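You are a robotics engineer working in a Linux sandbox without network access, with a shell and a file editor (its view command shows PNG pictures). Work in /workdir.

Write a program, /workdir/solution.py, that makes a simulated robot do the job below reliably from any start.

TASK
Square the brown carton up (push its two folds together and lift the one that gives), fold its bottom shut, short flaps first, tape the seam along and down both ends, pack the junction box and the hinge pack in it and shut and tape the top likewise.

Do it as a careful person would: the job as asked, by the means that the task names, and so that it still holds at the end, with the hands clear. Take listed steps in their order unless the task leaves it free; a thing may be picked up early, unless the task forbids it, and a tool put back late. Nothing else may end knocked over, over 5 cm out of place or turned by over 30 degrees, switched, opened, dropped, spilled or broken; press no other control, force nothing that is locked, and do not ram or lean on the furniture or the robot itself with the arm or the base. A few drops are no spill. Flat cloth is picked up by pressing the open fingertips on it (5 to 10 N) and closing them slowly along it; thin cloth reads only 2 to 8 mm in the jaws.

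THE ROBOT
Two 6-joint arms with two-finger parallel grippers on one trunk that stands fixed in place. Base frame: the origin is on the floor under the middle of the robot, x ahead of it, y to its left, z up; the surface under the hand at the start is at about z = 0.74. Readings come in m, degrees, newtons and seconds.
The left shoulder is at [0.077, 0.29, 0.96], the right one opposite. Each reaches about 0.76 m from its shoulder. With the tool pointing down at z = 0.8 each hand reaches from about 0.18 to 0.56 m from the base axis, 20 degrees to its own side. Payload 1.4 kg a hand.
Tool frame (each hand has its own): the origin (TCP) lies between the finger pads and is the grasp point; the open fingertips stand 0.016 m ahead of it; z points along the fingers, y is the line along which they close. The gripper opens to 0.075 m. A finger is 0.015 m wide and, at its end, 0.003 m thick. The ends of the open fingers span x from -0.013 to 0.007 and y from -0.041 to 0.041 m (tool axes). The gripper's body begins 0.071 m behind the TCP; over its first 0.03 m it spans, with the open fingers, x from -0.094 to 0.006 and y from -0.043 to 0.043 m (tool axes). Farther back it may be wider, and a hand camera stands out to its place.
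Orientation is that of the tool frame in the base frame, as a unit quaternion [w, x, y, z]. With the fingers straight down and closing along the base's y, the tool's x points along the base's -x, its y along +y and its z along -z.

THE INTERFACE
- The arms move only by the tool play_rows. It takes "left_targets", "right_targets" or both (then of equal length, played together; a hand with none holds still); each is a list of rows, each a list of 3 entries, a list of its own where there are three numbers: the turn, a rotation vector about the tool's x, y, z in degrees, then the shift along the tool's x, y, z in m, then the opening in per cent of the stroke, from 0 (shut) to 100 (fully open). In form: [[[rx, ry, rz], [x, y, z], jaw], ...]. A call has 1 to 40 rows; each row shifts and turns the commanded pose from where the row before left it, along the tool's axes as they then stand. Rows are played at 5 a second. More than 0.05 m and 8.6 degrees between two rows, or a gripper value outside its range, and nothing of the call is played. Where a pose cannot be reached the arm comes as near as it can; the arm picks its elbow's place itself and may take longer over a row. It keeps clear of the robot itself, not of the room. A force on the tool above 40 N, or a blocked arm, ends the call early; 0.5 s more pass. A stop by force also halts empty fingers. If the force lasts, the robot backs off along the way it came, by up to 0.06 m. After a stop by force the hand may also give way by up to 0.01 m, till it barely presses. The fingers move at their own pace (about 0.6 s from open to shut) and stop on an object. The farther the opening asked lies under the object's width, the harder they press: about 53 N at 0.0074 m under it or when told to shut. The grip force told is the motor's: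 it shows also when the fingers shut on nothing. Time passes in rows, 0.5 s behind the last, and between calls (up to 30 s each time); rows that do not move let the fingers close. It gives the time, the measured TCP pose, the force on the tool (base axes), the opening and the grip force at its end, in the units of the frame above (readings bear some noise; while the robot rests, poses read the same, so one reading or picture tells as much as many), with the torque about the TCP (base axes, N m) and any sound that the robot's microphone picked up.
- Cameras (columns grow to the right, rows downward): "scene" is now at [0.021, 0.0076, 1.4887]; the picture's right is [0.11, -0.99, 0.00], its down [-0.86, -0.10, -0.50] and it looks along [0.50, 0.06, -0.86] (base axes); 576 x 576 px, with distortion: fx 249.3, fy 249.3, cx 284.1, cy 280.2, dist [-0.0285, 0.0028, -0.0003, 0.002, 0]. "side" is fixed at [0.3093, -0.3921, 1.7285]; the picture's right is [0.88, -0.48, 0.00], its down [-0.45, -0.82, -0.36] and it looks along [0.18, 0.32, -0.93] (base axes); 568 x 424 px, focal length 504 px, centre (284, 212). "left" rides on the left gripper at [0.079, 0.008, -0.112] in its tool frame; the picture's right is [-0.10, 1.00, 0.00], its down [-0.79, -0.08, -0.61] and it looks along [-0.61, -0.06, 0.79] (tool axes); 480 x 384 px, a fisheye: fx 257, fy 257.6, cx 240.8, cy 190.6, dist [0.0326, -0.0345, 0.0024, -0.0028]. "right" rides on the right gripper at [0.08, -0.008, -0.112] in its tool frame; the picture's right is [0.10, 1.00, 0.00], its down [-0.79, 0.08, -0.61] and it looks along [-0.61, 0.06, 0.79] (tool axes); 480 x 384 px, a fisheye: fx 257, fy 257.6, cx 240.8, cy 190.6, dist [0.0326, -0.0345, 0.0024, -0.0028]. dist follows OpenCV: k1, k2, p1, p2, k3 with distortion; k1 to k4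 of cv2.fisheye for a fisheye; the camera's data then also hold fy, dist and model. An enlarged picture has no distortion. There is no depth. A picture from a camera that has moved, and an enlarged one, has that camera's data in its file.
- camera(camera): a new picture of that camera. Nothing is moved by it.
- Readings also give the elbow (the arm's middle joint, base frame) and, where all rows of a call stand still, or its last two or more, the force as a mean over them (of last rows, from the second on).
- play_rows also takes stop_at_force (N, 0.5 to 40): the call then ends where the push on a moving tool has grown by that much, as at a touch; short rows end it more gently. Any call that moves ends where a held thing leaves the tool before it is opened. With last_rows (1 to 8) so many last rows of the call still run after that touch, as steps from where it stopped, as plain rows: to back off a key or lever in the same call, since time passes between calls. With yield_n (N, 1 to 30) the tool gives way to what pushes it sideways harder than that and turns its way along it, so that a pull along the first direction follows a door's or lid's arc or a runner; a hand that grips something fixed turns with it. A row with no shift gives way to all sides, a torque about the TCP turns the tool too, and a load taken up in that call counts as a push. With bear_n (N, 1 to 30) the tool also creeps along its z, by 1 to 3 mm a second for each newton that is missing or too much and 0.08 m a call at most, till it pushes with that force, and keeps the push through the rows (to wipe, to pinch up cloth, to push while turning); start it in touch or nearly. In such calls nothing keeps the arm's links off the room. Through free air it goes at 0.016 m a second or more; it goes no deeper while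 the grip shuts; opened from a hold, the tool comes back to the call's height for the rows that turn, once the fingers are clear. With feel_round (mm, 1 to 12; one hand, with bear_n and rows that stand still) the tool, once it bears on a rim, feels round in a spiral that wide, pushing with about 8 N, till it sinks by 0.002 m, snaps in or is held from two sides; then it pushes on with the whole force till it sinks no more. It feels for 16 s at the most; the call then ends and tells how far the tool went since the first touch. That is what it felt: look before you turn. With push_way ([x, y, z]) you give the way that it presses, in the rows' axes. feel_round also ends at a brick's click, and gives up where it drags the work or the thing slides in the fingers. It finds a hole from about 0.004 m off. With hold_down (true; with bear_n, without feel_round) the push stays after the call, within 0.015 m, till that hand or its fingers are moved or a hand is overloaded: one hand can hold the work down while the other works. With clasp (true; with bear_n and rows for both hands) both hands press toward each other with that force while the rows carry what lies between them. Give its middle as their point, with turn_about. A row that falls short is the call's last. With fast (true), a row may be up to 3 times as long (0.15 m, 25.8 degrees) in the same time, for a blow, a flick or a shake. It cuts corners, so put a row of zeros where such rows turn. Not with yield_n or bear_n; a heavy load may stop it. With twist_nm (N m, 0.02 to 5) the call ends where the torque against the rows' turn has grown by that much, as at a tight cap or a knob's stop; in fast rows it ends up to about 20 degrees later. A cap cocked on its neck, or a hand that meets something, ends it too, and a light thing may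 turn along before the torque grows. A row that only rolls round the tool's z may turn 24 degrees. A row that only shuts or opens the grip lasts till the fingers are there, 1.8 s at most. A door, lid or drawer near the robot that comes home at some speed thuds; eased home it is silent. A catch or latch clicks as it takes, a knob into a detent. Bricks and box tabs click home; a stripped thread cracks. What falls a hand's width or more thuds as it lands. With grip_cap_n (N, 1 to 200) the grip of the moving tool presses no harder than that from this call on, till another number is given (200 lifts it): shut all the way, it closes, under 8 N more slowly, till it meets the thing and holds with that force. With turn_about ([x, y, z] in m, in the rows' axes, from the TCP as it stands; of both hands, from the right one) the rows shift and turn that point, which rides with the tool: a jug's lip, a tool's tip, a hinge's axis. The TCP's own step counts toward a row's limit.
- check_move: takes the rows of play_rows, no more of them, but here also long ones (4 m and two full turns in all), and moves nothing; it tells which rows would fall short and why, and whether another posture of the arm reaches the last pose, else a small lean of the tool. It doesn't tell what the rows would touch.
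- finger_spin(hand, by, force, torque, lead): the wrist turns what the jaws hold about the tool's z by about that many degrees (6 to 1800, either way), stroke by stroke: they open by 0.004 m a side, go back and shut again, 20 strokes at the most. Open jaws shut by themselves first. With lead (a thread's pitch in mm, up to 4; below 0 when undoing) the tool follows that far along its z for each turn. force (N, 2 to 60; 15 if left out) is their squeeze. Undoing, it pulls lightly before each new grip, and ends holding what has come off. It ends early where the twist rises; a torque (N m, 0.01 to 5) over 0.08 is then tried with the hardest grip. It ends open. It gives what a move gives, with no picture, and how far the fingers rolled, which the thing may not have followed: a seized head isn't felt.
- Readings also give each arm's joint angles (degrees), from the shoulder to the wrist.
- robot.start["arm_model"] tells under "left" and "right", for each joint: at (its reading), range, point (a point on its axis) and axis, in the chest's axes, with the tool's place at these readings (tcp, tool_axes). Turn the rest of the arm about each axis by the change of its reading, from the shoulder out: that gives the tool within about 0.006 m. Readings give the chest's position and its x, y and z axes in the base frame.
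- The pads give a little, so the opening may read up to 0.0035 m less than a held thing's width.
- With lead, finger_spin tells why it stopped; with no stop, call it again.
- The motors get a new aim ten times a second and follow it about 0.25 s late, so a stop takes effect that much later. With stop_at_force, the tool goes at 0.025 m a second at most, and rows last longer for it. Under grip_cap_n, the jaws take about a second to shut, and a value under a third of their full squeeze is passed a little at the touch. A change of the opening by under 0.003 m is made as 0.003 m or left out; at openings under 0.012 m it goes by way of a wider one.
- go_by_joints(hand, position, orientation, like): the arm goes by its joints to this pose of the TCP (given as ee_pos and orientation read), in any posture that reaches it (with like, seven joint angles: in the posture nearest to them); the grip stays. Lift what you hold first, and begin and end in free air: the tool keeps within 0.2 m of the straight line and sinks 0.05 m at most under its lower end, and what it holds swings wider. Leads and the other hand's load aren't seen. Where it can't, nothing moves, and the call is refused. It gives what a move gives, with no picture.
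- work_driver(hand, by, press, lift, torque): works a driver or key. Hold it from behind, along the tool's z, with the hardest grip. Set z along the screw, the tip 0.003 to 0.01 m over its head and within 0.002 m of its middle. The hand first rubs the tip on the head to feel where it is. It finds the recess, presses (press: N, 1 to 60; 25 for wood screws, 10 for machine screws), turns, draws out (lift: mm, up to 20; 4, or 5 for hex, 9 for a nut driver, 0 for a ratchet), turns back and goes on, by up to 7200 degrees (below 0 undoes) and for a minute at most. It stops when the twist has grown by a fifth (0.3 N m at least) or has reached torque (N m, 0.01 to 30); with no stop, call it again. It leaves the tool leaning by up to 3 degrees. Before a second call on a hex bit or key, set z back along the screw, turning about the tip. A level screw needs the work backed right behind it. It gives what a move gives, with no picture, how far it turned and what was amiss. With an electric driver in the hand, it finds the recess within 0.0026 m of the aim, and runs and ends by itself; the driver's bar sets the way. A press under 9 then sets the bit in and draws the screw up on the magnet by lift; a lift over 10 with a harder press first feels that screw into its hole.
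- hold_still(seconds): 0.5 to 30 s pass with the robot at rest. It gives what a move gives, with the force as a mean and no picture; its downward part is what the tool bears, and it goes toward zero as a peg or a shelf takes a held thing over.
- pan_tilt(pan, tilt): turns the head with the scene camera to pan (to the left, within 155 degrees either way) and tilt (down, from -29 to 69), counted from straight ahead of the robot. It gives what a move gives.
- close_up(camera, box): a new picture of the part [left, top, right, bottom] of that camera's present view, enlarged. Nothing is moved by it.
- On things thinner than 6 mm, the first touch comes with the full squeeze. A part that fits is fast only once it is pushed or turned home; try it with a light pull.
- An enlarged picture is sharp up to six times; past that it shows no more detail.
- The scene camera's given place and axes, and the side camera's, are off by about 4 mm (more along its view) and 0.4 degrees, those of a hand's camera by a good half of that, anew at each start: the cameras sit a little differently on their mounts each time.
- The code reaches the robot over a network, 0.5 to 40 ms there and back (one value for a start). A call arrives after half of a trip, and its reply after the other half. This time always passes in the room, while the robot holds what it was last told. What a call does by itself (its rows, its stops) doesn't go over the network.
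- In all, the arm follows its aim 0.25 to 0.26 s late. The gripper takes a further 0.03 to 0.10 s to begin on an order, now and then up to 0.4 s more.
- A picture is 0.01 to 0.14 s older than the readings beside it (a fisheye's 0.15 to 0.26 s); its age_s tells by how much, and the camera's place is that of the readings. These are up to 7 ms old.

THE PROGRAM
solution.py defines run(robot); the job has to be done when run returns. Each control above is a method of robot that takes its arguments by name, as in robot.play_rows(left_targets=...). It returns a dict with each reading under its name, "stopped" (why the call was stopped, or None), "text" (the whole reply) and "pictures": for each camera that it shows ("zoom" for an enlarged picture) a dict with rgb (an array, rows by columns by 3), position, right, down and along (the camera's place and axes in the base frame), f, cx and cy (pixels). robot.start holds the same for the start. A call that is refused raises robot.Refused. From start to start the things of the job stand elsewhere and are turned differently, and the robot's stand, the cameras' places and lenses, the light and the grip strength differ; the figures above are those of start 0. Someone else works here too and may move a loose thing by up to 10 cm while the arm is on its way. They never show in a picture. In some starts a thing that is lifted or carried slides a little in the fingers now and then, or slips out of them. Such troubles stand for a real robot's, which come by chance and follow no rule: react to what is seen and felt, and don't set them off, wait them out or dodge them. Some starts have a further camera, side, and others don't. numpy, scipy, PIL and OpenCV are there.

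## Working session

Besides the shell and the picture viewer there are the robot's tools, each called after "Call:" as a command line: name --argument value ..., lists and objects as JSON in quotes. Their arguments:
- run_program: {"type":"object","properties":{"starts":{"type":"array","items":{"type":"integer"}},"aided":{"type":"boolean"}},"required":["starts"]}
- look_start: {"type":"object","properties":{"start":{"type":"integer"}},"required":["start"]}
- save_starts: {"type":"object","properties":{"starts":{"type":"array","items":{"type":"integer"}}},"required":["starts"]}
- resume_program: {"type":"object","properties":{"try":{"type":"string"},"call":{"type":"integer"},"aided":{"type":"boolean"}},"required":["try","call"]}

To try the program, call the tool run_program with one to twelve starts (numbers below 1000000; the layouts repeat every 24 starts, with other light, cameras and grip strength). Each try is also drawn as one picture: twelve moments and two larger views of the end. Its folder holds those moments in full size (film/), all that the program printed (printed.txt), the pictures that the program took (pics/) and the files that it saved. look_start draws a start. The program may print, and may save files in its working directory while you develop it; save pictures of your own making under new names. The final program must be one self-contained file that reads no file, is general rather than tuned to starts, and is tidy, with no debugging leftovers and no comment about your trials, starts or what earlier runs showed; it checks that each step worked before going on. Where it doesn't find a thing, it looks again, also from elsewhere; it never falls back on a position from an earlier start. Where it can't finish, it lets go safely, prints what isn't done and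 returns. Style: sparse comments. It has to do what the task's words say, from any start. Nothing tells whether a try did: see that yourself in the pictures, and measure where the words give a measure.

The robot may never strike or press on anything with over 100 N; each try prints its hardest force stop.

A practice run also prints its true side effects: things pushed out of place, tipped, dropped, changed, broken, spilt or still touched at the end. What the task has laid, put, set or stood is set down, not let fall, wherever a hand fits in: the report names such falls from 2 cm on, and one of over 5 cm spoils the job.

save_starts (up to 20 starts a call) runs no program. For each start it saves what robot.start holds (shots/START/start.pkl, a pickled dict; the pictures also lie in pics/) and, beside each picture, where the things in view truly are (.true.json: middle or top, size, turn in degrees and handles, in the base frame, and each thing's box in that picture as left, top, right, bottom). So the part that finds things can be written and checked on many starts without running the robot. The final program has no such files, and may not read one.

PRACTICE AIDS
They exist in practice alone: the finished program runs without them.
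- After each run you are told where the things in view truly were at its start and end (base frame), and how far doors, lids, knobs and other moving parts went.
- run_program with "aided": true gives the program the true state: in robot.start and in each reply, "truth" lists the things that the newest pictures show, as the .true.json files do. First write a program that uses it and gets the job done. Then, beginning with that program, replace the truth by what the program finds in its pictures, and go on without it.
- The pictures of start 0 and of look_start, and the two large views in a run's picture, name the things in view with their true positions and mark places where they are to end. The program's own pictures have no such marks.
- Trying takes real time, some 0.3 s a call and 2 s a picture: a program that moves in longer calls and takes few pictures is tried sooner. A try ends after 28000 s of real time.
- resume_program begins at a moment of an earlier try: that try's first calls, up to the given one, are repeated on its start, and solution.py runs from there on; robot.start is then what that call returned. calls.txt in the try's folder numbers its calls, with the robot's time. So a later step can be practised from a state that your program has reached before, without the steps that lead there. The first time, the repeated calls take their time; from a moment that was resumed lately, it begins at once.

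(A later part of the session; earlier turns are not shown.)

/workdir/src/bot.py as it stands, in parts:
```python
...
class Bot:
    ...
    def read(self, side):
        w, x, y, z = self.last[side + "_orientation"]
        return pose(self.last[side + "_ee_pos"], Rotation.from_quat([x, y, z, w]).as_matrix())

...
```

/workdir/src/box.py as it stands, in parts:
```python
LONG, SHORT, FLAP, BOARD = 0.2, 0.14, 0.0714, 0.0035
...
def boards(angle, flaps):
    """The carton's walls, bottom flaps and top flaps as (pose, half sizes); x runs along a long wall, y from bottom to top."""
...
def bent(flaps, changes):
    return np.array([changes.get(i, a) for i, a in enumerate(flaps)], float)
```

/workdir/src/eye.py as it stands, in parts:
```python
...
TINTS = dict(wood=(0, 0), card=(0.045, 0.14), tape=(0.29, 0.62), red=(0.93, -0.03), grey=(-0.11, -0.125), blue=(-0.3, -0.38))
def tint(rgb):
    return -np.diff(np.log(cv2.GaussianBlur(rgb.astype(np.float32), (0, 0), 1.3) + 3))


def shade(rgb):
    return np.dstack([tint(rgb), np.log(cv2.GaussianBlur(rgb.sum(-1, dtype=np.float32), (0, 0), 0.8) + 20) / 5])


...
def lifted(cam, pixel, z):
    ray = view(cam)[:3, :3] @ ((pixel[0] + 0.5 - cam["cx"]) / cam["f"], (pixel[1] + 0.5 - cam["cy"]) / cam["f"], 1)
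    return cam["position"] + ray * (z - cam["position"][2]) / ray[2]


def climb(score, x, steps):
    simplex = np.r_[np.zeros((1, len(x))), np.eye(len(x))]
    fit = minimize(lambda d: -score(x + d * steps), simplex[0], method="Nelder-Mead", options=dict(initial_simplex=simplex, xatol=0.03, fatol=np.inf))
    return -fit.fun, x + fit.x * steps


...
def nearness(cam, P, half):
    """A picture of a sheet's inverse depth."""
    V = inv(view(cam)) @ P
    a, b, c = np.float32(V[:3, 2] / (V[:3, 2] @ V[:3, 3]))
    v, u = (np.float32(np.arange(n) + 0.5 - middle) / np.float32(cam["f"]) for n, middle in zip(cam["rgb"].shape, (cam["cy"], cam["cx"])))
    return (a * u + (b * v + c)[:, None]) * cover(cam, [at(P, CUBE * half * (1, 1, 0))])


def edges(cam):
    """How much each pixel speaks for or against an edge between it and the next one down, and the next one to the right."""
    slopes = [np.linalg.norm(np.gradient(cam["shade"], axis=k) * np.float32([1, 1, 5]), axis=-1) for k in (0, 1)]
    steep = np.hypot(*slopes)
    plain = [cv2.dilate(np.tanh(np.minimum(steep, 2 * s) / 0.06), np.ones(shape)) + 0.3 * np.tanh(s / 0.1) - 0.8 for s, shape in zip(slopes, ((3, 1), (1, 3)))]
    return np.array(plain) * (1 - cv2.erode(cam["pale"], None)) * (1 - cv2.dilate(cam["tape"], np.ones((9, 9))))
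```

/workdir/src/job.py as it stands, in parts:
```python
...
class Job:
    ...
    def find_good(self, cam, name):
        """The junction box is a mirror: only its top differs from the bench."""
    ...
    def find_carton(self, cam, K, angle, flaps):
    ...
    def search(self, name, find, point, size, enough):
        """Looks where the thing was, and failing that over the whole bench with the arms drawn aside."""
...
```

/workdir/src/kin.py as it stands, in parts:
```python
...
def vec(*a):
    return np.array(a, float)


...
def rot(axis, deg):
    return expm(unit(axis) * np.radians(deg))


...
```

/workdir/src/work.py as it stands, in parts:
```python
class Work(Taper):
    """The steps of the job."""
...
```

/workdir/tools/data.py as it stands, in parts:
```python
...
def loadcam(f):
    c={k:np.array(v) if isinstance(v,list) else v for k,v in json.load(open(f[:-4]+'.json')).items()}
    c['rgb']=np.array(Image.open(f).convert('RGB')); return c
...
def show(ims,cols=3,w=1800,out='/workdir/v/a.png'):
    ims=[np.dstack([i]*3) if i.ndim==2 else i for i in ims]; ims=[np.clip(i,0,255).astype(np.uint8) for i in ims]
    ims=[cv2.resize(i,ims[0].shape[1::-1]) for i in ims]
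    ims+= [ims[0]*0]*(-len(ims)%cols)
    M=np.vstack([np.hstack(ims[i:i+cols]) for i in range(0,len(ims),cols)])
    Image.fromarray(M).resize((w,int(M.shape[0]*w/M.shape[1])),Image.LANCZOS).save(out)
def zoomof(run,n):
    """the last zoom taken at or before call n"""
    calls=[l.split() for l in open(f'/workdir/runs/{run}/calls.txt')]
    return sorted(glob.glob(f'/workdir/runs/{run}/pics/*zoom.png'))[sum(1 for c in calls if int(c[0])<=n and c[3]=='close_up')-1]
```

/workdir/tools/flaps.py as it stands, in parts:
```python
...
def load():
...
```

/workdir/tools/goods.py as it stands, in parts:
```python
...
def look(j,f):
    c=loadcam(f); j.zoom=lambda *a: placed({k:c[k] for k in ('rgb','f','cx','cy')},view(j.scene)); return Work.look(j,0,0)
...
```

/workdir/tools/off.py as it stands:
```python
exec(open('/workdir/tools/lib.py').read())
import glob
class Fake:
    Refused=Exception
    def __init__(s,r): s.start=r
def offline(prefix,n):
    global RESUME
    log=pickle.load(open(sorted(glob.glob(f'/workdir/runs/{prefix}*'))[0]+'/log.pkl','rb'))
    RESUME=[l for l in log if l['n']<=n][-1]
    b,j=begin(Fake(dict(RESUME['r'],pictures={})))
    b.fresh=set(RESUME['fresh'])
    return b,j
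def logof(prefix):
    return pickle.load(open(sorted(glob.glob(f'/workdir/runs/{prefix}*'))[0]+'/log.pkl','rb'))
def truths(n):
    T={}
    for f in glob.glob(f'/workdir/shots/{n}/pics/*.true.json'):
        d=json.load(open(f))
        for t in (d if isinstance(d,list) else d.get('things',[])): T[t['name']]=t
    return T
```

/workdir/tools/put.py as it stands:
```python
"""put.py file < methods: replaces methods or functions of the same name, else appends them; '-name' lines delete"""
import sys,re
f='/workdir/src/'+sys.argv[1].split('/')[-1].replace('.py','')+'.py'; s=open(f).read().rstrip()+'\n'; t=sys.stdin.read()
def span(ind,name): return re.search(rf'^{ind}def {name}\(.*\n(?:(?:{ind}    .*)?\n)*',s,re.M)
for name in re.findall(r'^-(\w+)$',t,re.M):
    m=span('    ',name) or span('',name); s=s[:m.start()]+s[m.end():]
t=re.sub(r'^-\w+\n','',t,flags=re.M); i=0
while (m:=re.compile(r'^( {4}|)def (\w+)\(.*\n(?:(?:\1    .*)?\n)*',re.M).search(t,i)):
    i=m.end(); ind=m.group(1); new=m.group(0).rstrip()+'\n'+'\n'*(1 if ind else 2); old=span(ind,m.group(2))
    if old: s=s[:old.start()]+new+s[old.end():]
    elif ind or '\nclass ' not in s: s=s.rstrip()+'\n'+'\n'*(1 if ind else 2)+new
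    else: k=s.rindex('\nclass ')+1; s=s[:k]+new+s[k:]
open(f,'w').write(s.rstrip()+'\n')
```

```bash
cd /workdir && cat > /tmp/a.py <<'E'
exec(open('/workdir/tools/data.py').read())
ims=[loadcam(zoomof('127_start119',n))['rgb'] for n in (287,290,292)]+[loadcam(zoomof('127_start113',n))['rgb'] for n in (633,635,41)]
show(ims,3,1600)
L=logof('127_start119')
for l in L:
    if 277<=l['n']<=286: print(l['n'],l['r']['stopped'],np.round(l['r']['right_ee_pos'],3),l['r']['right_opening'],l['r']['right_force'],l['truth']['red tape gun']['centre'],l['truth']['red tape gun']['tilt'])
print(L[-1]['truth']['red tape gun'])
E
python3 /tmp/a.py; grep -E "!!|DONE|HALT" runs/127_start113/out.txt | cut -c1-150 | head -30
```

```text
277 None [ 0.386 -0.686  0.991] 0.0218 [-0.4, 0.4, -6.3] [0.453, -0.661, 0.916] 55
278 None [ 0.441 -0.371  0.971] 0.0224 [1.1, -2.1, -1.6] [0.474, -0.24, 0.888] 90
279 stopped in row 14 (right hand): the held thing left the tool; the commanded pose is now the measured one [ 0.465 -0.203  1.155] 0.0 [-0.2, -0.2, 0.2] [0.472, -0.249, 0.836] 90
280 None [ 0.465 -0.203  1.155] 0.0 [-0.4, -0.1, -0.7] [0.472, -0.249, 0.836] 90
281 None [ 0.465 -0.203  1.155] 0.0 [-0.2, -0.1, -0.9] [0.472, -0.249, 0.836] 90
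282 None [ 0.465 -0.203  1.155] 0.0 [-1.1, -0.1, 0.3] [0.472, -0.249, 0.836] 90
283 None [ 0.465 -0.203  1.155] 0.0 [-0.2, -0.3, -0.4] [0.472, -0.249, 0.836] 90
284 None [ 0.465 -0.204  1.155] 0.0 [0.5, -0.5, 0.0] [0.472, -0.249, 0.836] 90
285 None [ 0.449 -0.217  1.198] 0.0 [0.6, 1.0, -2.1] [0.472, -0.249, 0.836] 90
286 None [ 0.36  -0.324  1.034] 0.0 [2.6, 0.0, 0.8] [0.472, -0.249, 0.836] 90
{'name': 'red tape gun', 'centre': [0.438, -0.247, 0.836], 'size': [0.307, 0.125, 0.058], 'yaw': -123.0, 'tilt': 90, 'foot_top_z': [0.68, 0.992], 'handles': [[0.465, -0.206, 0.918]]}
!! again junction box 1.1513240337371826
DONE find the things 46 54
!! again junction box 1.1310783624649048
!! recover the thing has been moved
!! again junction box 1.1319278478622437
!! recover the thing has been moved
!! again junction box 1.1294599771499634
!! recover the thing has been moved
!! again junction box 1.1491681337356567
!! recover the thing has been moved
!! again junction box 1.1262822151184082
!! recover the thing has been moved
!! again junction box 1.1327799558639526
!! recover the thing has been moved
!! again junction box 1.1315271854400635
!! recover the thing has been moved
!! again junction box 1.1500413417816162
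!! recover the thing has been moved
!! again junction box 1.1338273286819458
!! recover the thing has been moved
!! again junction box 1.1414655447006226
!! recover the thing has been moved
!! again junction box 1.1357173919677734
!! recover the thing has been moved
!! again junction box 1.1441797018051147
!! recover the thing has been moved
!! again junction box 1.1374316215515137
!! recover the thing has been moved
!! again junction box 1.1301915645599365
!! recover the thing has been moved
```

View /workdir/v/a.png

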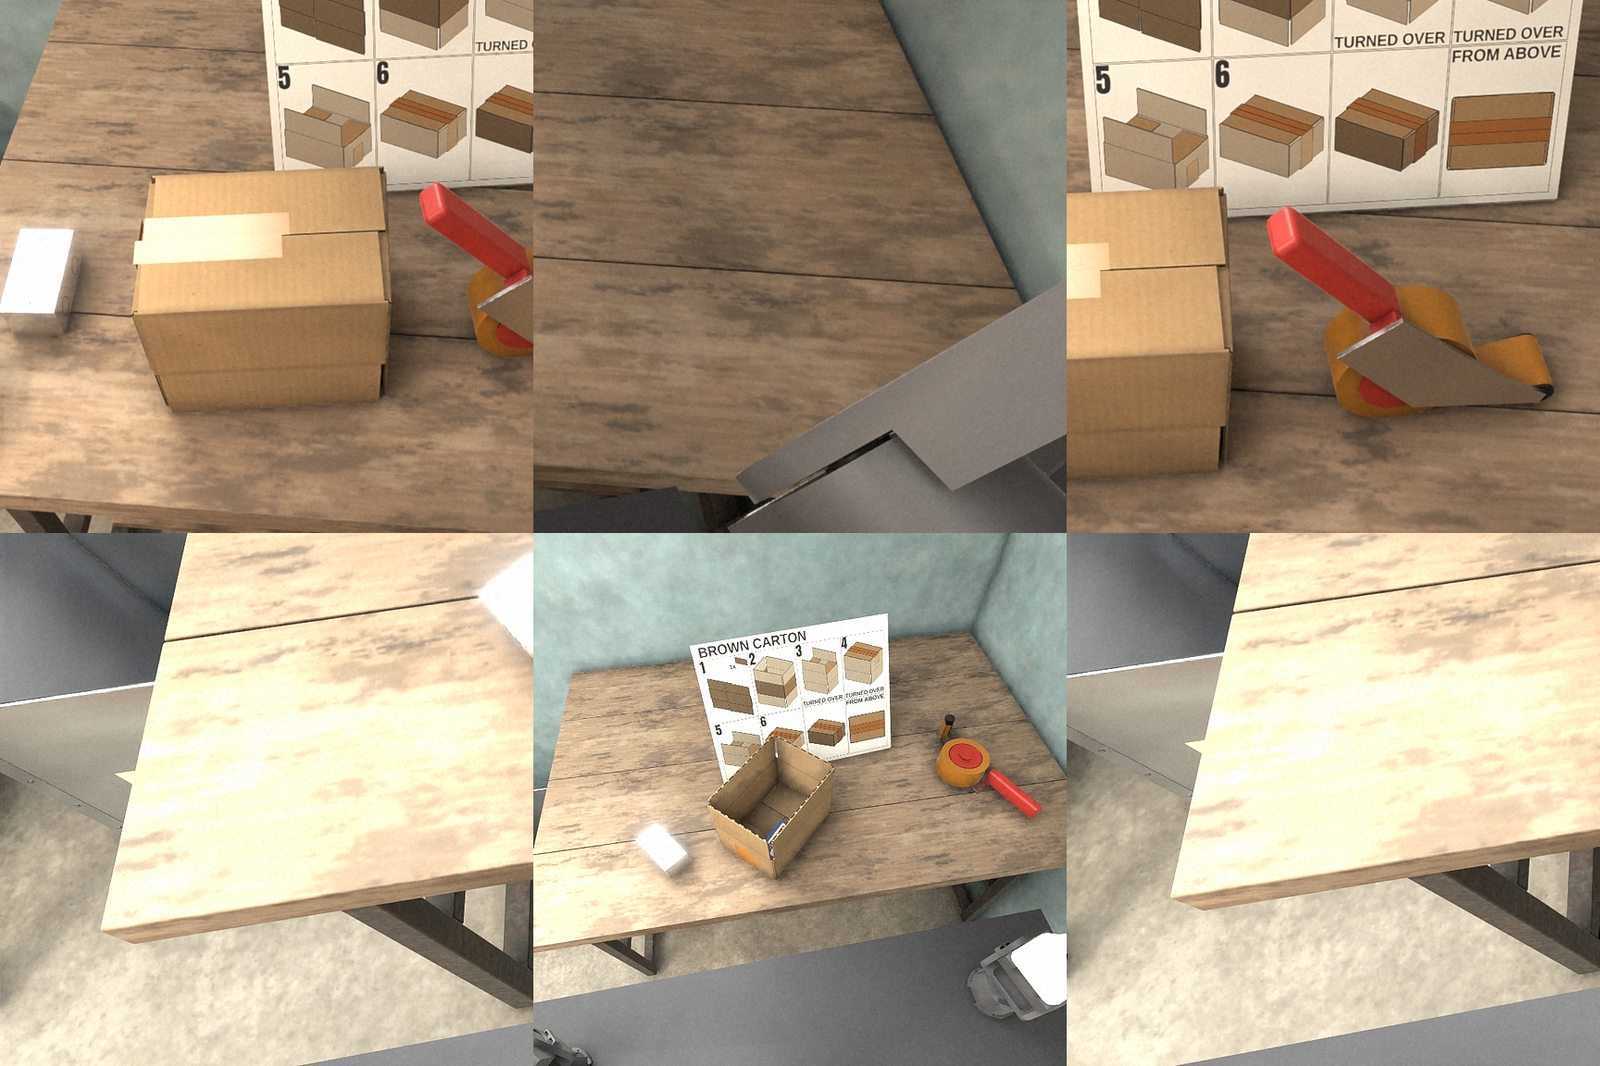

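```bash
cd /workdir && cat src/turn.py; grep -n "15" src/square.py | cut -c1-220; cat src/plan.py
```

```text
CORNERED = -133


def cornering(side, middle, yaw, gap, force=0.0):
    """The open hand astride the corner on its side of the shut, standing carton."""
    C = pose(middle, rot(Z, wrap(yaw + 90, 180) - 90 + 180 * (side == "left")))
    inward = heading(C[:3, 0]) - 135
    off = np.clip(wrap(-SIGN[side] * 65 - inward), -16, 16)
    p = at(C, (LONG / 2 + BOARD, SHORT / 2 + BOARD, HEIGHT - 0.028)) + rot(Z, inward - off) @ X * 0.0375 - rot(Z, inward) @ X * (gap + 0.004)
    return pressing(side, tip(p, down(inward + off, 52)), rot(Z, inward - 10) @ X * force) if force else tip(p, down(inward + off, 52))


class Turner(Squarer):
    """Stands the carton up, turns it and lays it down."""

    drag = 1.0

    def tip_up(self, K, angle, flaps, spot, yaws):
        """Tips the lying carton up by the upper flap of one end and stands it at a spot."""
        bot = self.bot
        shape = boards(angle, flaps)
        i = max((4, 6), key=lambda i: (K @ shape[4 + i][0])[2, 3])
        facing = heading(-K[:3, 1])
        foot = pose((*at(K, -Y * (HEIGHT if flaps[0] > 45 else CREASES[0] + FLAP))[:2], self.z), rot(Z, facing))
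        carton = lambda F, tilt: F @ pose(R=rot(Y, tilt)) @ inv(foot) @ K
        options = [(s, g, k) for s in (-0.05, -0.025, 0, 0.025, 0.05) for g in range(-45, 50, 15) for k in (1, -1)]
        grips = np.array([shape[4 + i][0] @ pose((s, FLAP / 2 - 0.032, 0), frame(rot(Z, g) @ -Y, k * Z)) for s, g, k in options])

        def hands(F, tilt, out=0.0):
            T = carton(F, np.clip(tilt, 30, 62)) @ grips
            T[:, :, 3] = (carton(F, tilt) @ pose(shape[4 + i][0][:3, 1] * out) @ grips)[:, :, 3]
            return T @ pose(-TIP)

        best = -np.inf,
        for yaw in yaws:
            goal = pose(spot, rot(Z, facing + wrap(yaw + 90 - facing, 180))) @ pose(-X * (SHORT / 2 + BOARD))
            for side in SIDES:
                score = np.min([ease(side, hands(F, tilt, out), self.around(carton(F, tilt), angle, flaps, but=i), 0.04)
                                for F, tilt, out in ((foot, 0, 0.06), (foot, 0, 0), (foot, 30, 0), (goal, 62, 0), (goal, 90, 0), (goal, 90, 0.05))], 0)
                score = np.minimum(score, 1) - [abs(s) * 4 + abs(g) / 200 + abs(yaw - yaws[0]) / 100 for s, g, _ in options]
                if score.max() > best[0]:
                    best = score.max(), side, score.argmax(), goal
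        score, side, n, goal = best; print("stand", round(score, 2), side, options[n], heading(goal[:3, 0]).round())
        hand = lambda *state: hands(*state)[n]
        self.travel(self.around(K, angle, flaps), {side: 66}, **{**REST, side: hand(foot, 0, 0.06)})
        self.carton = carton(goal, 90), angle, bent(flaps, {i: 0})
        bot.go(side, hand(foot, 0), speed=0.06); st("in", side)
        bot.play(**{side: [hand(foot, tilt) for tilt in range(3, 31, 3)]}); st("raised", side)
        bot.grip(side, 0, grip_cap_n=45); st("pinch", side)
        if bot.opening(side) < 0.001:
            raise Stopped("the flap is not in the hand")
        bot.go(side, hand(shifted(foot, Z * 0.025), 30), hand(shifted(goal, Z * 0.025), 62), speed=0.08, spin=25); st("over", side)
        bot.go(side, hand(goal, 62), speed=0.04); st("down", side)
        bot.grip(side, 30); st("loose", side)
        bot.play(**{side: [hand(goal, tilt) for tilt in range(64, 91, 2)]}, jaws={side: 45}); st("stood", side)
        bot.go(side, hand(goal, 90, 0.05), jaw=60, speed=0.06); st("free", side)
        self.rest()

    def stroke(self, K, angle, flaps, by):
        """Turns the shut carton on the spot with a fingertip on each of two opposite walls."""
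        bot, sense = self.bot, np.sign(by)
        yaw = heading(K[:3, 0])
        first = -90 - 14 * sense + wrap(yaw + 90 + 14 * sense, 90)
        by = sense * min(abs(by), 48 - sense * (first + 90))
        out, along = (LONG / 2 + BOARD, 0.04) if abs(wrap(first - yaw, 180)) < 45 else (SHORT / 2 + BOARD, 0.055)
        turns = np.linspace(0, by, 3 + int(abs(by) / 5))
        paths = {}
        for s in SIDES:
            walls = [pose(K[:3, 3], rot(Z, first + t + 180 * (s == "left"))) for t in turns]
            point = lambda n, gap: at(walls[n], (out + gap, sense * along, HEIGHT - 0.025))
            R, score = attitude(s, [(point(n, 0.004), self.around(pose(K[:3, 3], rot(Z, turns[n]) @ K[:3, :3]), angle, flaps)) for n in (0, len(turns) // 2, -1)], like=down(-SIGN[s] * 75, 55)); score < 0.4 and print("!! att", s, round(score, 2))
            paths[s] = [pressing(s, touch(point(n, gap), walls[n][:3, 0], R), -walls[n][:3, 0] * (0 if gap else self.drag))
                        for n, gap in [(0, 0.022)] + [(n, 0) for n in range(len(turns))] + [(-1, 0.022)]]
        self.travel(self.around(K, angle, flaps), dict.fromkeys(SIDES, 0), **{s: p[0] for s, p in paths.items()}); st("ready", *SIDES)
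        bot.play(**{s: bot.line(s, p[1], speed=0.05) + p[2:-1] + p[-2:-1] + bot.line(s, p[-1], start=p[-2]) for s, p in paths.items()}); st(f"turned {yaw + by:.0f}", *SIDES)
        self.carton = nudged(K, vec(0, 0, 0, 0, 0, np.radians(by) * 0.8)), angle, flaps
        return by

    def centre(self, K, angle, flaps, spot, by):
        """Takes the shut carton's left and right corner between the open fingers and slides it to a spot."""
        bot, yaw = self.bot, heading(K[:3, 0])
        shift = np.r_[spot[:2] - K[:2, 3], 0]
        steps = np.linspace(0, 1, 3 + int(max(abs(by) / 4, np.linalg.norm(shift) / 0.01)))
        way = [(0, 0.055, 0)] + [(t, 0, 1 + self.drag) for t in steps] + [(1, 0.065, 0)]
        paths = {s: [cornering(s, K[:3, 3] + t * shift, yaw + t * by, gap, force) for t, gap, force in way] for s in SIDES}
        self.travel(self.around(K, angle, flaps), dict.fromkeys(SIDES, 100), **{s: p[0] for s, p in paths.items()}); st("ready", *SIDES)
        bot.play(**{s: bot.line(s, p[1], speed=0.06) for s, p in paths.items()}); st("clamped", *SIDES)
        bot.play(**{s: p[2:-1] for s, p in paths.items()}, rest=1); st("moved", *SIDES)
        bot.play(**{s: bot.line(s, p[-1], speed=0.08) for s, p in paths.items()}); st(f"centred {yaw + by:.0f} {spot}", *SIDES)
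        self.carton = nudged(K, vec(*shift, 0, 0, np.radians(by))), angle, flaps

    def turn(self, spot, by, slack=1.0):
        """Turns the standing carton, and slides it back to the spot while its corners stand right for that."""
        K, angle, flaps = self.carton
        for n in tries(16, "the carton does not turn"):
            yaw, tried, loose = heading(K[:3, 0]), 0, slack + n // 10
            away = np.linalg.norm((spot[:2] - K[:2, 3]) / (0.025, 0.045)) > loose or K[0, 3] < min(spot[0], 0.435) - 0.012 * loose
            turned, slant = abs(by) < 7 * loose, wrap(yaw - CORNERED, 180)
            if turned and not away:
                return
            due = away and -21 < slant < 35
            with self.guarded():
                if due and (abs(slant) < 8 or min(ik(s, cornering(s, K[:3, 3], yaw, gap))[1] for s in SIDES for gap in (0, 0.055)) > -2):
                    tried = np.clip(slant + by, -17, 25) - slant
                    self.centre(K, angle, flaps, spot, tried)
                else:
                    tried = self.stroke(K, angle, flaps, -slant if turned or due else by)
            K, angle, flaps = self.see()
            by -= tried + wrap(heading(K[:3, 0]) - yaw - tried, 180)

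    def topple(self, K, angle, flaps):
        """Lays the upside-down carton on its side: the left hand tips it, the right one stops its foot and then lets it down."""
        bot = self.bot
        tall, wide = HEIGHT + CREASES[0] + FLAP, SHORT + 2 * BOARD
        foot = pose((*K[:2, 3], self.z), rot(Z, -90 + wrap(heading(K[:3, 0]), 180))) @ pose(X * wide / 2)
        tilted = lambda a: foot @ pose(R=rot(Y, a))
        solids = lambda a: self.around(tilted(a) @ inv(foot) @ K, angle, flaps)
        spots = dict(push=(vec(-wide, 0, tall - 0.025), -X), stop=(vec(0, 0, 0.006), X), catch=(vec(-0.095, 0, tall), Z))
        place = lambda name, a, gap: at(tilted(a), spots[name][0] + spots[name][1] * gap)
        L, _ = attitude("left", [(place("push", a, 0.004), solids(a)) for a in (0, 45)], like=down(-70, 55))
        R, score = attitude("right", [(place("stop", 0, 0.004), solids(20))], like=down(70, 58) @ rot(Z, -90))
        level = np.array([rot(tilted(68)[:3, 2], spin) @ down(heading(-foot[:3, 0]), lean) for spin in (0, -15, 15, -30, 30, -45, 45) for lean in (45, 35, 25)])
        C, score = attitude("right", [(place("catch", a, 0.01), solids(a)) for a in (40, 75)], 0.05, like=level[0], among=level); print("catch", round(score, 2))
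        finger = lambda name, a, gap=0.0: touch(place(name, a, gap), tilted(a)[:3, :3] @ spots[name][1], dict(push=L, stop=R, catch=C)[name])
        self.travel(solids(0), dict.fromkeys(SIDES, 0), left=finger("push", 0, 0.025), right=shifted(finger("stop", 0, 0.025), Z * 0.02))
        bot.play(left=bot.line("left", finger("push", 0, 0.008), speed=0.05), right=bot.line("right", finger("stop", 0, 0.015), finger("stop", 0, 0.004), speed=0.05)); st("ready", *SIDES)
        self.carton = tilted(90) @ inv(foot) @ K, angle, flaps
        bot.play(left=[finger("push", a) for a in range(0, 23, 2)]); st("tilted", *SIDES)
        out = shifted(finger("stop", 0, 0.11), Z * 0.04)
        bot.go("right", out)
        bot.go("right", shifted(out, Z * 0.19), shifted(finger("catch", 60), Z * 0.05), finger("catch", 42, 0.008), jaw=66); st("catch", *SIDES)
        bot.play(left=[finger("push", a) for a in range(24, 45, 2)]); st("tipped", *SIDES)
        for r in (range(42, 60, 3), range(60, 76, 3)):
            bot.play(left=bot.line("left", finger("push", 44, 0.04)), right=[finger("catch", a) for a in r]); st("down", *SIDES)
        bot.go("right", shifted(finger("catch", 75), foot[:3, 0] * 0.08 + Z * 0.01)); st("free", *SIDES)
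        self.rest()

    def turn_to(self, spot, yaw, slack=1.0):
        self.turn(spot, wrap(yaw - heading(self.carton[0][:3, 0]), 180), slack)

    def upright(self):
        return self.carton[0][2, 1] > 0.7

    def stand(self, spot, yaws):
        """Stands the lying carton up, with the end on top that counted as its bottom."""
        self.carton = upended(*self.carton)
        for _ in tries(4, "the carton does not stand up"):
            lying = self.carton
            with self.guarded():
                self.tip_up(*lying, spot, yaws)
            self.see(self.carton, lying)
            if self.upright():
                return

    def lay_down(self):
        for _ in tries(4, "the carton does not lie down"):
            self.turn_to(self.spot + Y * 0.05, -177)
            standing = self.carton
            with self.guarded():
                self.topple(*standing)
            self.see(self.carton, standing)
            if not self.upright():
                return
18:            near, left = at(inv(self.bench) @ F, [(0.055, -0.15, 0), (-0.46, 0, 0)])
57:                + [(pose(self.spot + Y * 0.03, rot(Z, yaw)), vec(0.15, 0.07, 0.1)) for yaw in range(0, 180, 45)])
64:                if self.parking(name, zones)[1] > (0.04 if n else 0.015):
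91:        aim = finger(-0.115, height, lean)
95:            aim = aim @ pose(Z * np.clip(0.8 * (felt() - height), -0.003, 0.0015))
119:        bot.go("right", *[opened(a, 3.8) for a in (15, 30, 45)], speed=0.05, rest=2); st("lifted", "right")
130:        R = reaching("right", down(yaw + 90, 33, yaw + 180), at(C, (0.24, -0.01, 0.09)), at(C, (0.15, -0.01, 0.19)))
135:            way = rot(C[:3, 1], -np.interp(a, (0, 30, 90, 110, 130), (0, 15, 42, 50, 76))) @ -U
163:                    height = np.clip(height + np.sign(caught - 0.003) * 0.0015, 0, 0.006)
166:                self.carton[2][2] = -15
LIMB = 0.04
CUBE = np.array([(x, y, z) for x in (-1, 1) for y in (-1, 1) for z in (-1, 1)])
ATTITUDES = np.array([down(yaw, lean, toward) for lean in range(0, 95, 10)
                      for toward in np.linspace(-180, 180, 1 + round(30 * np.sin(np.radians(lean))), endpoint=False)
                      for yaw in range(-180, 180, 15)])


def hull(opening):
    """Points on the hand in tool axes, and the room that each should have."""
    points = []
    for s in (-1, 1):
        for d in (0.012, 0.027, 0.042, 0.058, 0.074):
            points += [(x, s * (opening / 2 + 0.003 + 0.31 * d), 0.016 - d) for x in np.linspace(0.006, -0.004 - 1.23 * d, 2 + int(d / 0.018))]
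        points += [(x, s * y, z) for x in (-0.094, -0.06, -0.027, 0.006) for y in (0.015, 0.043) for z in (-0.073, -0.097)]
        points += [(x, s * 0.018, z) for x in (0.035, 0.068, 0.1) for z in (-0.107, -0.137)]
    points += [(x - 0.044, y, z) for x, y in zip(*arc(0.034, np.arange(0, 360, 60))) for z in (-0.13, -0.165, -0.195)]
    points = np.array(points)
    return points, np.minimum(0.22 * np.hypot(points[:, 0], points[:, 2] - 0.016), 0.02)


def carried(T, points):
    return points @ np.swapaxes(T[..., :3, :3], -1, -2) + T[..., None, :3, 3]


def distance(points, solids):
    least = np.full(points.shape[:-1], np.inf)
    for P, half in solids:
        d = abs(at(inv(P), points)) - half
        least = np.minimum(least, np.linalg.norm(np.maximum(d, 0), axis=-1) + np.minimum(d.max(-1), 0))
    return least


def room(T, solids, opening=0.0):
    """The hand's clearance at poses T; 1 is ample, 0 is a touch."""
    points, need = hull(opening)
    return (distance(carried(T, points), solids) / need).min(-1)


def forearm(side, T):
    """The middles of balls of radius LIMB that fill the forearm and the wrist."""
    q = ik(side, T)[0]
    out = np.stack([np.cos(q[..., 0]), np.sin(q[..., 0]), 0 * q[..., 0]], -1)
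    way = lambda pitch: out * np.cos(pitch)[..., None] - Z * np.sin(pitch)[..., None]
    elbow = BASE[side] + 0.02 * out + UPPER * way(q[..., 1] - np.pi / 2)
    fore, pitch = FORE * way(q[..., 1] + q[..., 2] - FORE_BEND), q[..., 1:4].sum(-1)
    wrist = elbow + fore + WRIST * way(pitch)
    return np.stack([elbow + t * fore for t in (0.4, 0.6, 0.8, 1)] + [wrist, wrist + 0.045 * way(pitch - np.pi / 2)], -2)


def ease(side, T, solids, opening=0.0):
    score = ik(side, T)[1] / 18
    fine = score > 0
    score[fine] = np.min([score[fine], room(T[fine], solids, opening), (distance(forearm(side, T[fine]), solids).min(-1) - LIMB) / 0.02], 0)
    return score


def clearance(side, T, solids, opening, cargo):
    points = np.r_[hull(opening)[0], [TIP + Y * opening / 2, TIP - Y * opening / 2], cargo]
    return np.minimum(distance(carried(T, points), solids).min(-1), distance(forearm(side, T), solids).min(-1) - LIMB)


def tips(p, R, point=TIP):
    T = np.tile(np.eye(4), (len(R), 1, 1))
    T[:, :3, :3], T[:, :3, 3] = R, p - R @ point
    return T


def touch(p, normal, R):
    """The pose in which the shut fingertips touch a face at p."""
    return tip(p + normal * (abs(normal @ R) @ (0.006, 0.003, 0)), R)


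def attitude(side, stations, opening=0.0, like=None, among=ATTITUDES):
    """The one attitude of the tool that best serves all (tip place, solids) stations."""
    score = np.full(len(among), 1.0)
    for p, _ in stations:
        score = np.minimum(score, ik(side, tips(p, among))[1] / 18)
    for p, solids in stations:
        fine = score > min(0.3, score.max() - 0.01)
        score[fine] = np.minimum(score[fine], room(tips(p, among[fine]), solids, opening))
        score[~fine] -= 9
    best = np.argmax(score + (0 if like is None else 0.1 * np.einsum("nij,ij->n", among, like)))
    return among[best], score[best]


def reaching(side, R, *points):
    """The attitude R, leaned outward no more than it takes to reach the points."""
    axis = np.cross(points[0] - BASE[side], Z)
    return max((rot(axis, lean) @ R for lean in range(0, 40, 4)), key=lambda R: min(10, *(ik(side, tip(p, R))[1] for p in points)))


def body(T):
    return [(T @ pose((-0.044, 0, -0.12)), vec(0.05, 0.045, 0.07)), (T @ pose((-0.035, 0, -0.035)), vec(0.045, 0.06, 0.03))]


def limbs(side, T, opening):
    """Clouds of points whose hulls hold the arm and the hand."""
    points, balls = hull(opening)[0], forearm(side, T)
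    x, y, z = points.T
    hand = [at(T, points[part]) for part in ((z > -0.08) & (y > 0), (z > -0.08) & (y < 0), (z < -0.06) & (x < 0.01), (z < -0.1) & (x > -0.02))]
    elbow = 3 * balls[0] - 2 * balls[1]
    return [(np.array(part)[:, None] + CUBE * pad).reshape(-1, 3)
            for parts, pad in ((hand, 0.008), (([BASE[side], elbow], [elbow, balls[3]], balls[3:]), LIMB)) for part in parts]
```

```bash
cd /workdir && cat > /tmp/c.py <<'E'
import sys; sys.argv+=['x']
exec(open('/workdir/tools/goods.py').read())
b,j=offline('127_start113',634)
ims=[]
for n in (38,635,633):
    cam=look(j,zoomof('127_start113',n))
    r=j.find_good(cam,'junction box'); print(r[0],r[1][:3,3],r[2],b.truth['junction box']['centre'])
    ims+=[cam['rgb'],np.dstack([cam['grey'],cam['bench']*0.5,cam['card']])*255]
print(j.wood)
show(ims[::2]+ims[1::2],3,1500)
E
python3 /tmp/c.py; sed -n '/DONE find/,/DONE square/p' runs/127_start114/out.txt | cut -c1-170 | tail -32
```

```text
1.1981680393218994 [0.3197 0.383  0.7643] [0.051 0.027 0.021] [0.435, 0.203, 0.762]
1.1938502788543701 [0.3218 0.3886 0.7643] [0.051 0.027 0.021] [0.435, 0.203, 0.762]
1.127200961112976 [0.3681 0.3942 0.7643] [0.051 0.027 0.021] [0.435, 0.203, 0.762]
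[0.1472 0.1931]
85 hook -114 1.6 R51,-78,-47 F-2,-1,2 o75
86 hook -112 0.7 R49,-76,-48 F-4,-2,2 o75
87 hook -111 0.8 R49,-75,-48 F-4,-1,0 o75
88 hook -111 1.0 R49,-75,-48 F-6,1,0 o75
89 rubbed K420,-110,813 ypr-90,0,-1 a2 f0,0,-17,0,1,0,-1,-1 R50,-72,-25 F-4,1,-6 o75
91 pinch K432,-111,814 ypr-88,0,-3 a2 f0,0,-33,0,3,0,-2,-2 R49,-96,-27 F4,0,-8 o3
94 moved 2/2 K440,-101,826 ypr-92,2,-8 a2 f0,0,-21,0,2,0,-2,-2
!! stopped stopped in row 5 (right hand): the held thing left the tool; the commanded pose is now the measured one
!! recover stopped in row 5 (right hand):
[105] see [ 0.452 -0.106] -91 err [ 6 3 -4] [0 0 0] a 7/2 f [0 0 0 0]/[ 1 0 -1 -1]
[106] see [ 0.452 -0.106] -92 err [ 6 3 -4] [0 0 0] a 7/2 f [0 0 0 0]/[ 1 0 -1 -1]
slide 5 {'left': ([-0.14, -0.09], 5), 'right': ([0.0, 0.09], 5)}
[111] see [ 0.43 -0.107] -93 err [ 9 1 -4] [0 0 0] a 2/2 f [0 0 0 0]/[ 1 0 0 -1]
[112] see [ 0.43 -0.107] -93 err [ 9 1 -4] [0 0 0] a 2/2 f [0 0 0 0]/[ 1 0 0 -1]
115 table 32 3.7 K420,-109,812 ypr-93,0,0 a2 f0,0,-13,0,1,0,0,-1 L10,25,-65 F-3,0,17 o0 R54,-88,-54 F-8,2,18 o75
117 hook -113 -0.1 R51,-72,-49 F-2,-1,2 o75
118 hook -108 2.3 R48,-68,-46 F-1,-1,-1 o75
119 hook -106 3.1 R47,-66,-45 F-3,-1,1 o75
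120 hook -105 2.1 R47,-65,-46 F-4,-1,2 o75
121 rubbed f0,0,-34,0,1,0,-1,-1 R48,-55,-20 F-3,1,-7 o75
123 pinch K423,-113,815 ypr-92,0,-3 a2 f0,0,-53,0,3,0,-3,-2 R48,-69,-24 F6,2,-9 o3
126 moved 3/3 K412,-105,821 ypr-94,1,-6 a2 f0,0,-49,0,3,0,-2,-2
129 lifted K413,-91,825 ypr-94,0,-8 a53 f0,0,-44,0,3,0,-1,-1 R18,-76,79 F0,-4,-1 o3
130 lowered K400,-106,828 ypr-96,-1,-8 a25 f0,0,-49,0,3,0,-1,-1 R40,-73,28 F0,-1,1 o3
132 free K401,-113,812 ypr-93,0,0 a18 f1,0,-29,0,1,0,-1,-1
[134] see [ 0.411 -0.111] -93 err [10 2 -4] [0 0 0] a 17/18 f [0 0 0 0]/[ 1 0 -1 -1]
[135] see [ 0.41 -0.11] -93 err [ 9 2 -4] [0 0 0] a 18/18 f [0 0 0 0]/[ 1 0 -1 -1]
137 ready L-169,-3,-75 F-2,2,2 o0 R133,-2,-42 F3,-2,-1 o50
139 top K408,7,812 ypr-93,0,0 a135 L-131,-3,-57 F0,-1,-2 o0 R55,-2,16 F0,-3,10 o51
140 free K405,-40,812 ypr-93,0,0 a92
[142] see [ 0.41 -0.038] -93 err [ 6 2 -4] [0 0 0] a 91/91 f [0 0 0 0]/[ 1 1 -1 -1]
DONE square the carton 142 247
```

View /workdir/v/a.png

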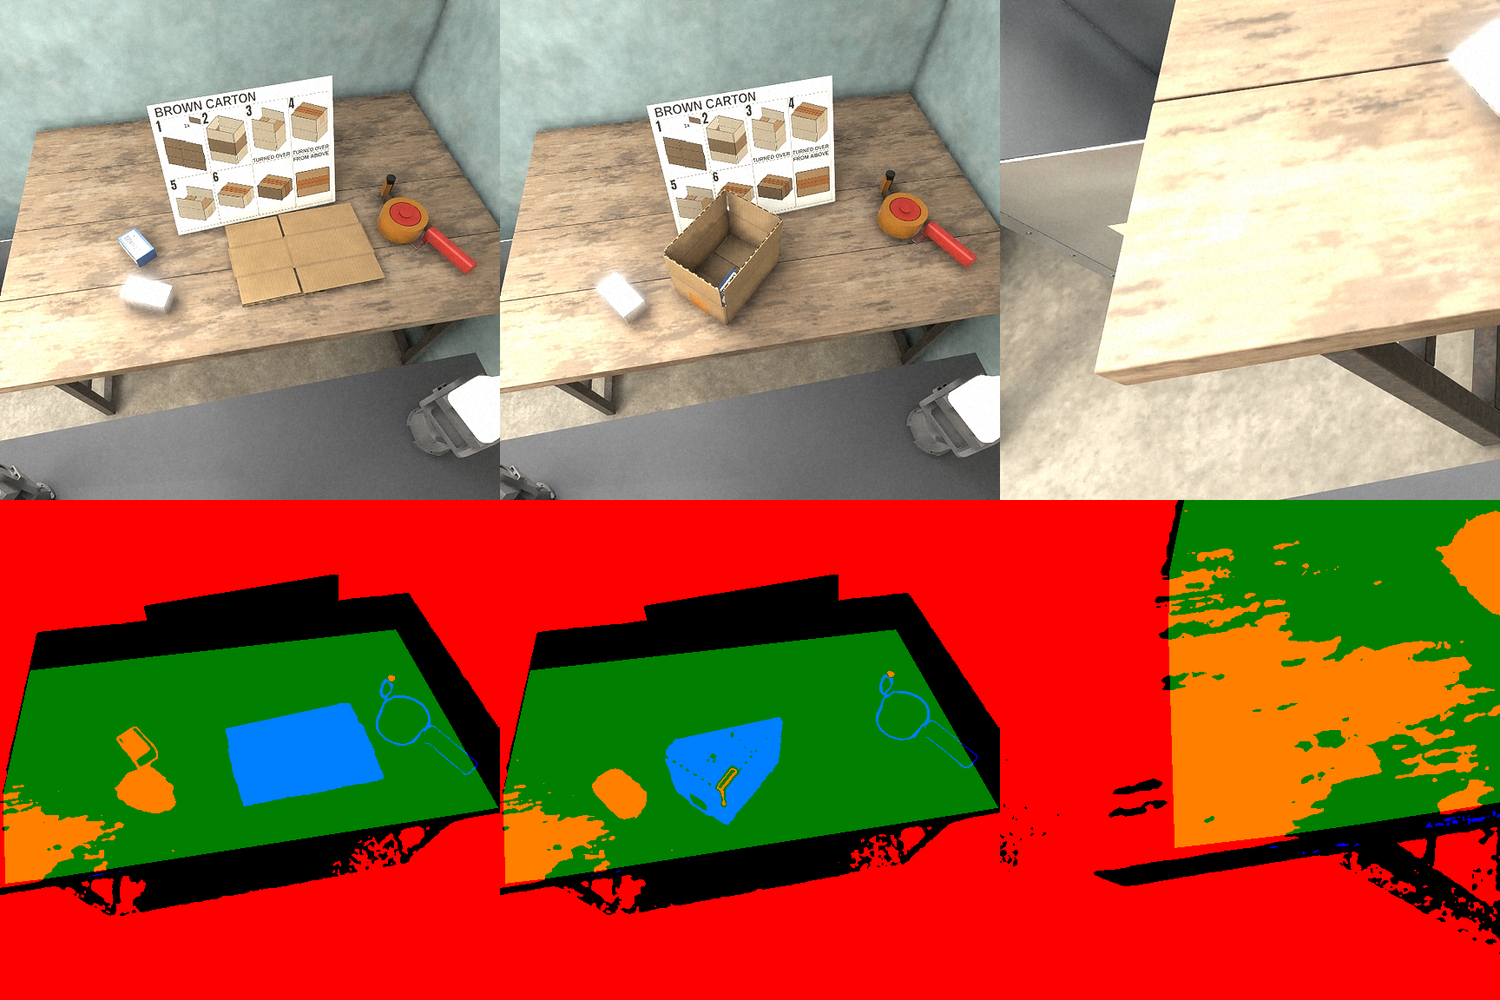

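```bash
cd /workdir && python3 tools/put.py eye <<'E'
def kinds(rgb, wood):
    """Masks of the stuffs in a picture, told by their tint against the bench's; glare leaves only its yellowness to go by."""
    tints = tint(rgb) - wood
    tints = np.where(cv2.blur(rgb, (3, 3))[..., :1] > 248, tints[..., 1:], tints)
    nearest = np.linalg.norm(tints[..., None, :] - np.float32(list(TINTS.values())), axis=-1).argmin(-1)
    return {name: np.float32(nearest == i) for i, name in enumerate(TINTS)}

def seek(cam, score, clue, middle, size, yaws, tries=1):
    """The x, y and yaw with the best score, for a thing whose middle lies near one of the plainest blobs of the clue."""
    wide, steps, found = int(size * cam["f"] / 0.8), vec(0.012, 0.012, 8), []
    near, far = (cv2.blur(clue, (k * wide,) * 2, borderType=cv2.BORDER_CONSTANT) for k in (1, 3))
    blobs = cv2.blur(near - far, (wide // 2,) * 2)
    for n in range(tries):
        pixel = cv2.minMaxLoc(blobs)[3]
        cv2.circle(blobs, pixel, wide * 2 // 3, 0, -1)
        starts = [vec(*(lifted(cam, pixel, middle[2]) - rot(Z, yaw) @ middle)[:2], yaw) for yaw in yaws]
        found += [climb(score, x, steps) for x in sorted(starts, key=score)[-2 if n else -3:]]
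    return climb(score, max(found, key=lambda one: one[0])[1], -steps / 3)
E
python3 /tmp/c.py
cat > /tmp/b.py <<'E'
exec(open('/workdir/tools/data.py').read())
for run in sorted(glob.glob('/workdir/runs/12[367]_start*')):
    txt=open(run+'/out.txt').read()
    m=re.search(r'\[(\d+)\] see .*\nDONE square',txt)
    if not m: continue
    d=pickle.load(open(f'{run}/see{int(m[1]):03}.pkl','rb'))
    cam=d['cam']; stuff=kinds(cam['rgb'],d['wood']); cam=dict(cam,shade=shade(cam['rgb']),pale=stuff['grey']+stuff['blue'],**stuff)
    j=Work.__new__(Work); j.z=d['z']
    sc,K,angle,flaps=j.find_carton(cam,*d['beliefs'][0])
    (below, beside), found, weight = edges(cam), flaps.copy(), (cam["card"] - cam["wood"]) / 10
    i=2
    sheets = [(K @ P, half + X * BOARD) for P, half in boards(angle, bent(found, {i: 0}))]
    P, half = sheets.pop(4 + i)
    layers = np.array([0 * weight] + [nearness(cam, *sheet) for sheet in sheets])
    front, others = layers.max(0), np.uint8(layers.argmax(0))
    def score(a):
        faces = np.where(nearness(cam, K@boards(angle,bent(found,{i:a}))[4+i][0], half) > front, np.uint8(99), others)
        borders = below[1:][faces[1:] != faces[:-1]].sum() + beside[:, 1:][faces[:, 1:] != faces[:, :-1]].sum()
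        return borders + weight[faces > 0].sum() + 40 / (1 + ((a - flaps[i]) / 15) ** 2)
    print(run[23:],'%.2f'%sc,round(d['truth'][2][2]),max(range(-45,16,3),key=score),end=' | ')
E
python3 /tmp/b.py
```

```text
1.6520940065383911 [0.5515 0.1669 0.7643] [0.051 0.027 0.021] [0.435, 0.203, 0.762]
1.521431565284729 [0.4296 0.2059 0.7643] [0.051 0.027 0.021] [0.435, 0.203, 0.762]
1.2517881393432617 [0.431  0.2076 0.7643] [0.051 0.027 0.021] [0.435, 0.203, 0.762]
[0.1472 0.1931]
62 0.91 -19 -15 | 70 0.94 -16 -18 | 72 0.90 -11 -12 | 73 0.89 -18 -18 | 74 0.89 -19 -18 | 75 0.87 -19 -18 | 77 0.89 -11 -12 | 78 0.94 -10 -9 | 80 0.86 -22 -18 | 83 0.91 -20 -21 | 90 0.90 -16 -15 | 93 0.90 -13 -12 | 100 0.87 -18 -18 | 101 0.88 -13 -12 | 102 0.95 -10 -9 | 103 0.93 -16 -15 | 104 0.86 -20 -18 | 105 0.88 -14 -15 | 106 0.88 -19 -18 | 107 0.90 -13 -12 | 97 0.90 -18 -18 | 98 0.89 -15 -15 | 99 0.88 -20 -21 | 108 0.87 -12 -12 | 109 0.88 -10 -9 | 110 0.91 -18 -15 | 111 0.96 -20 -21 | 112 0.93 -20 -21 | 113 0.87 -26 -27 | 114 0.88 -29 -27 | 115 0.88 -21 -18 | 116 0.91 -18 -18 | 117 0.90 -18 -18 | 118 0.87 -17 -18 | 119 0.91 -11 -12 | 
```

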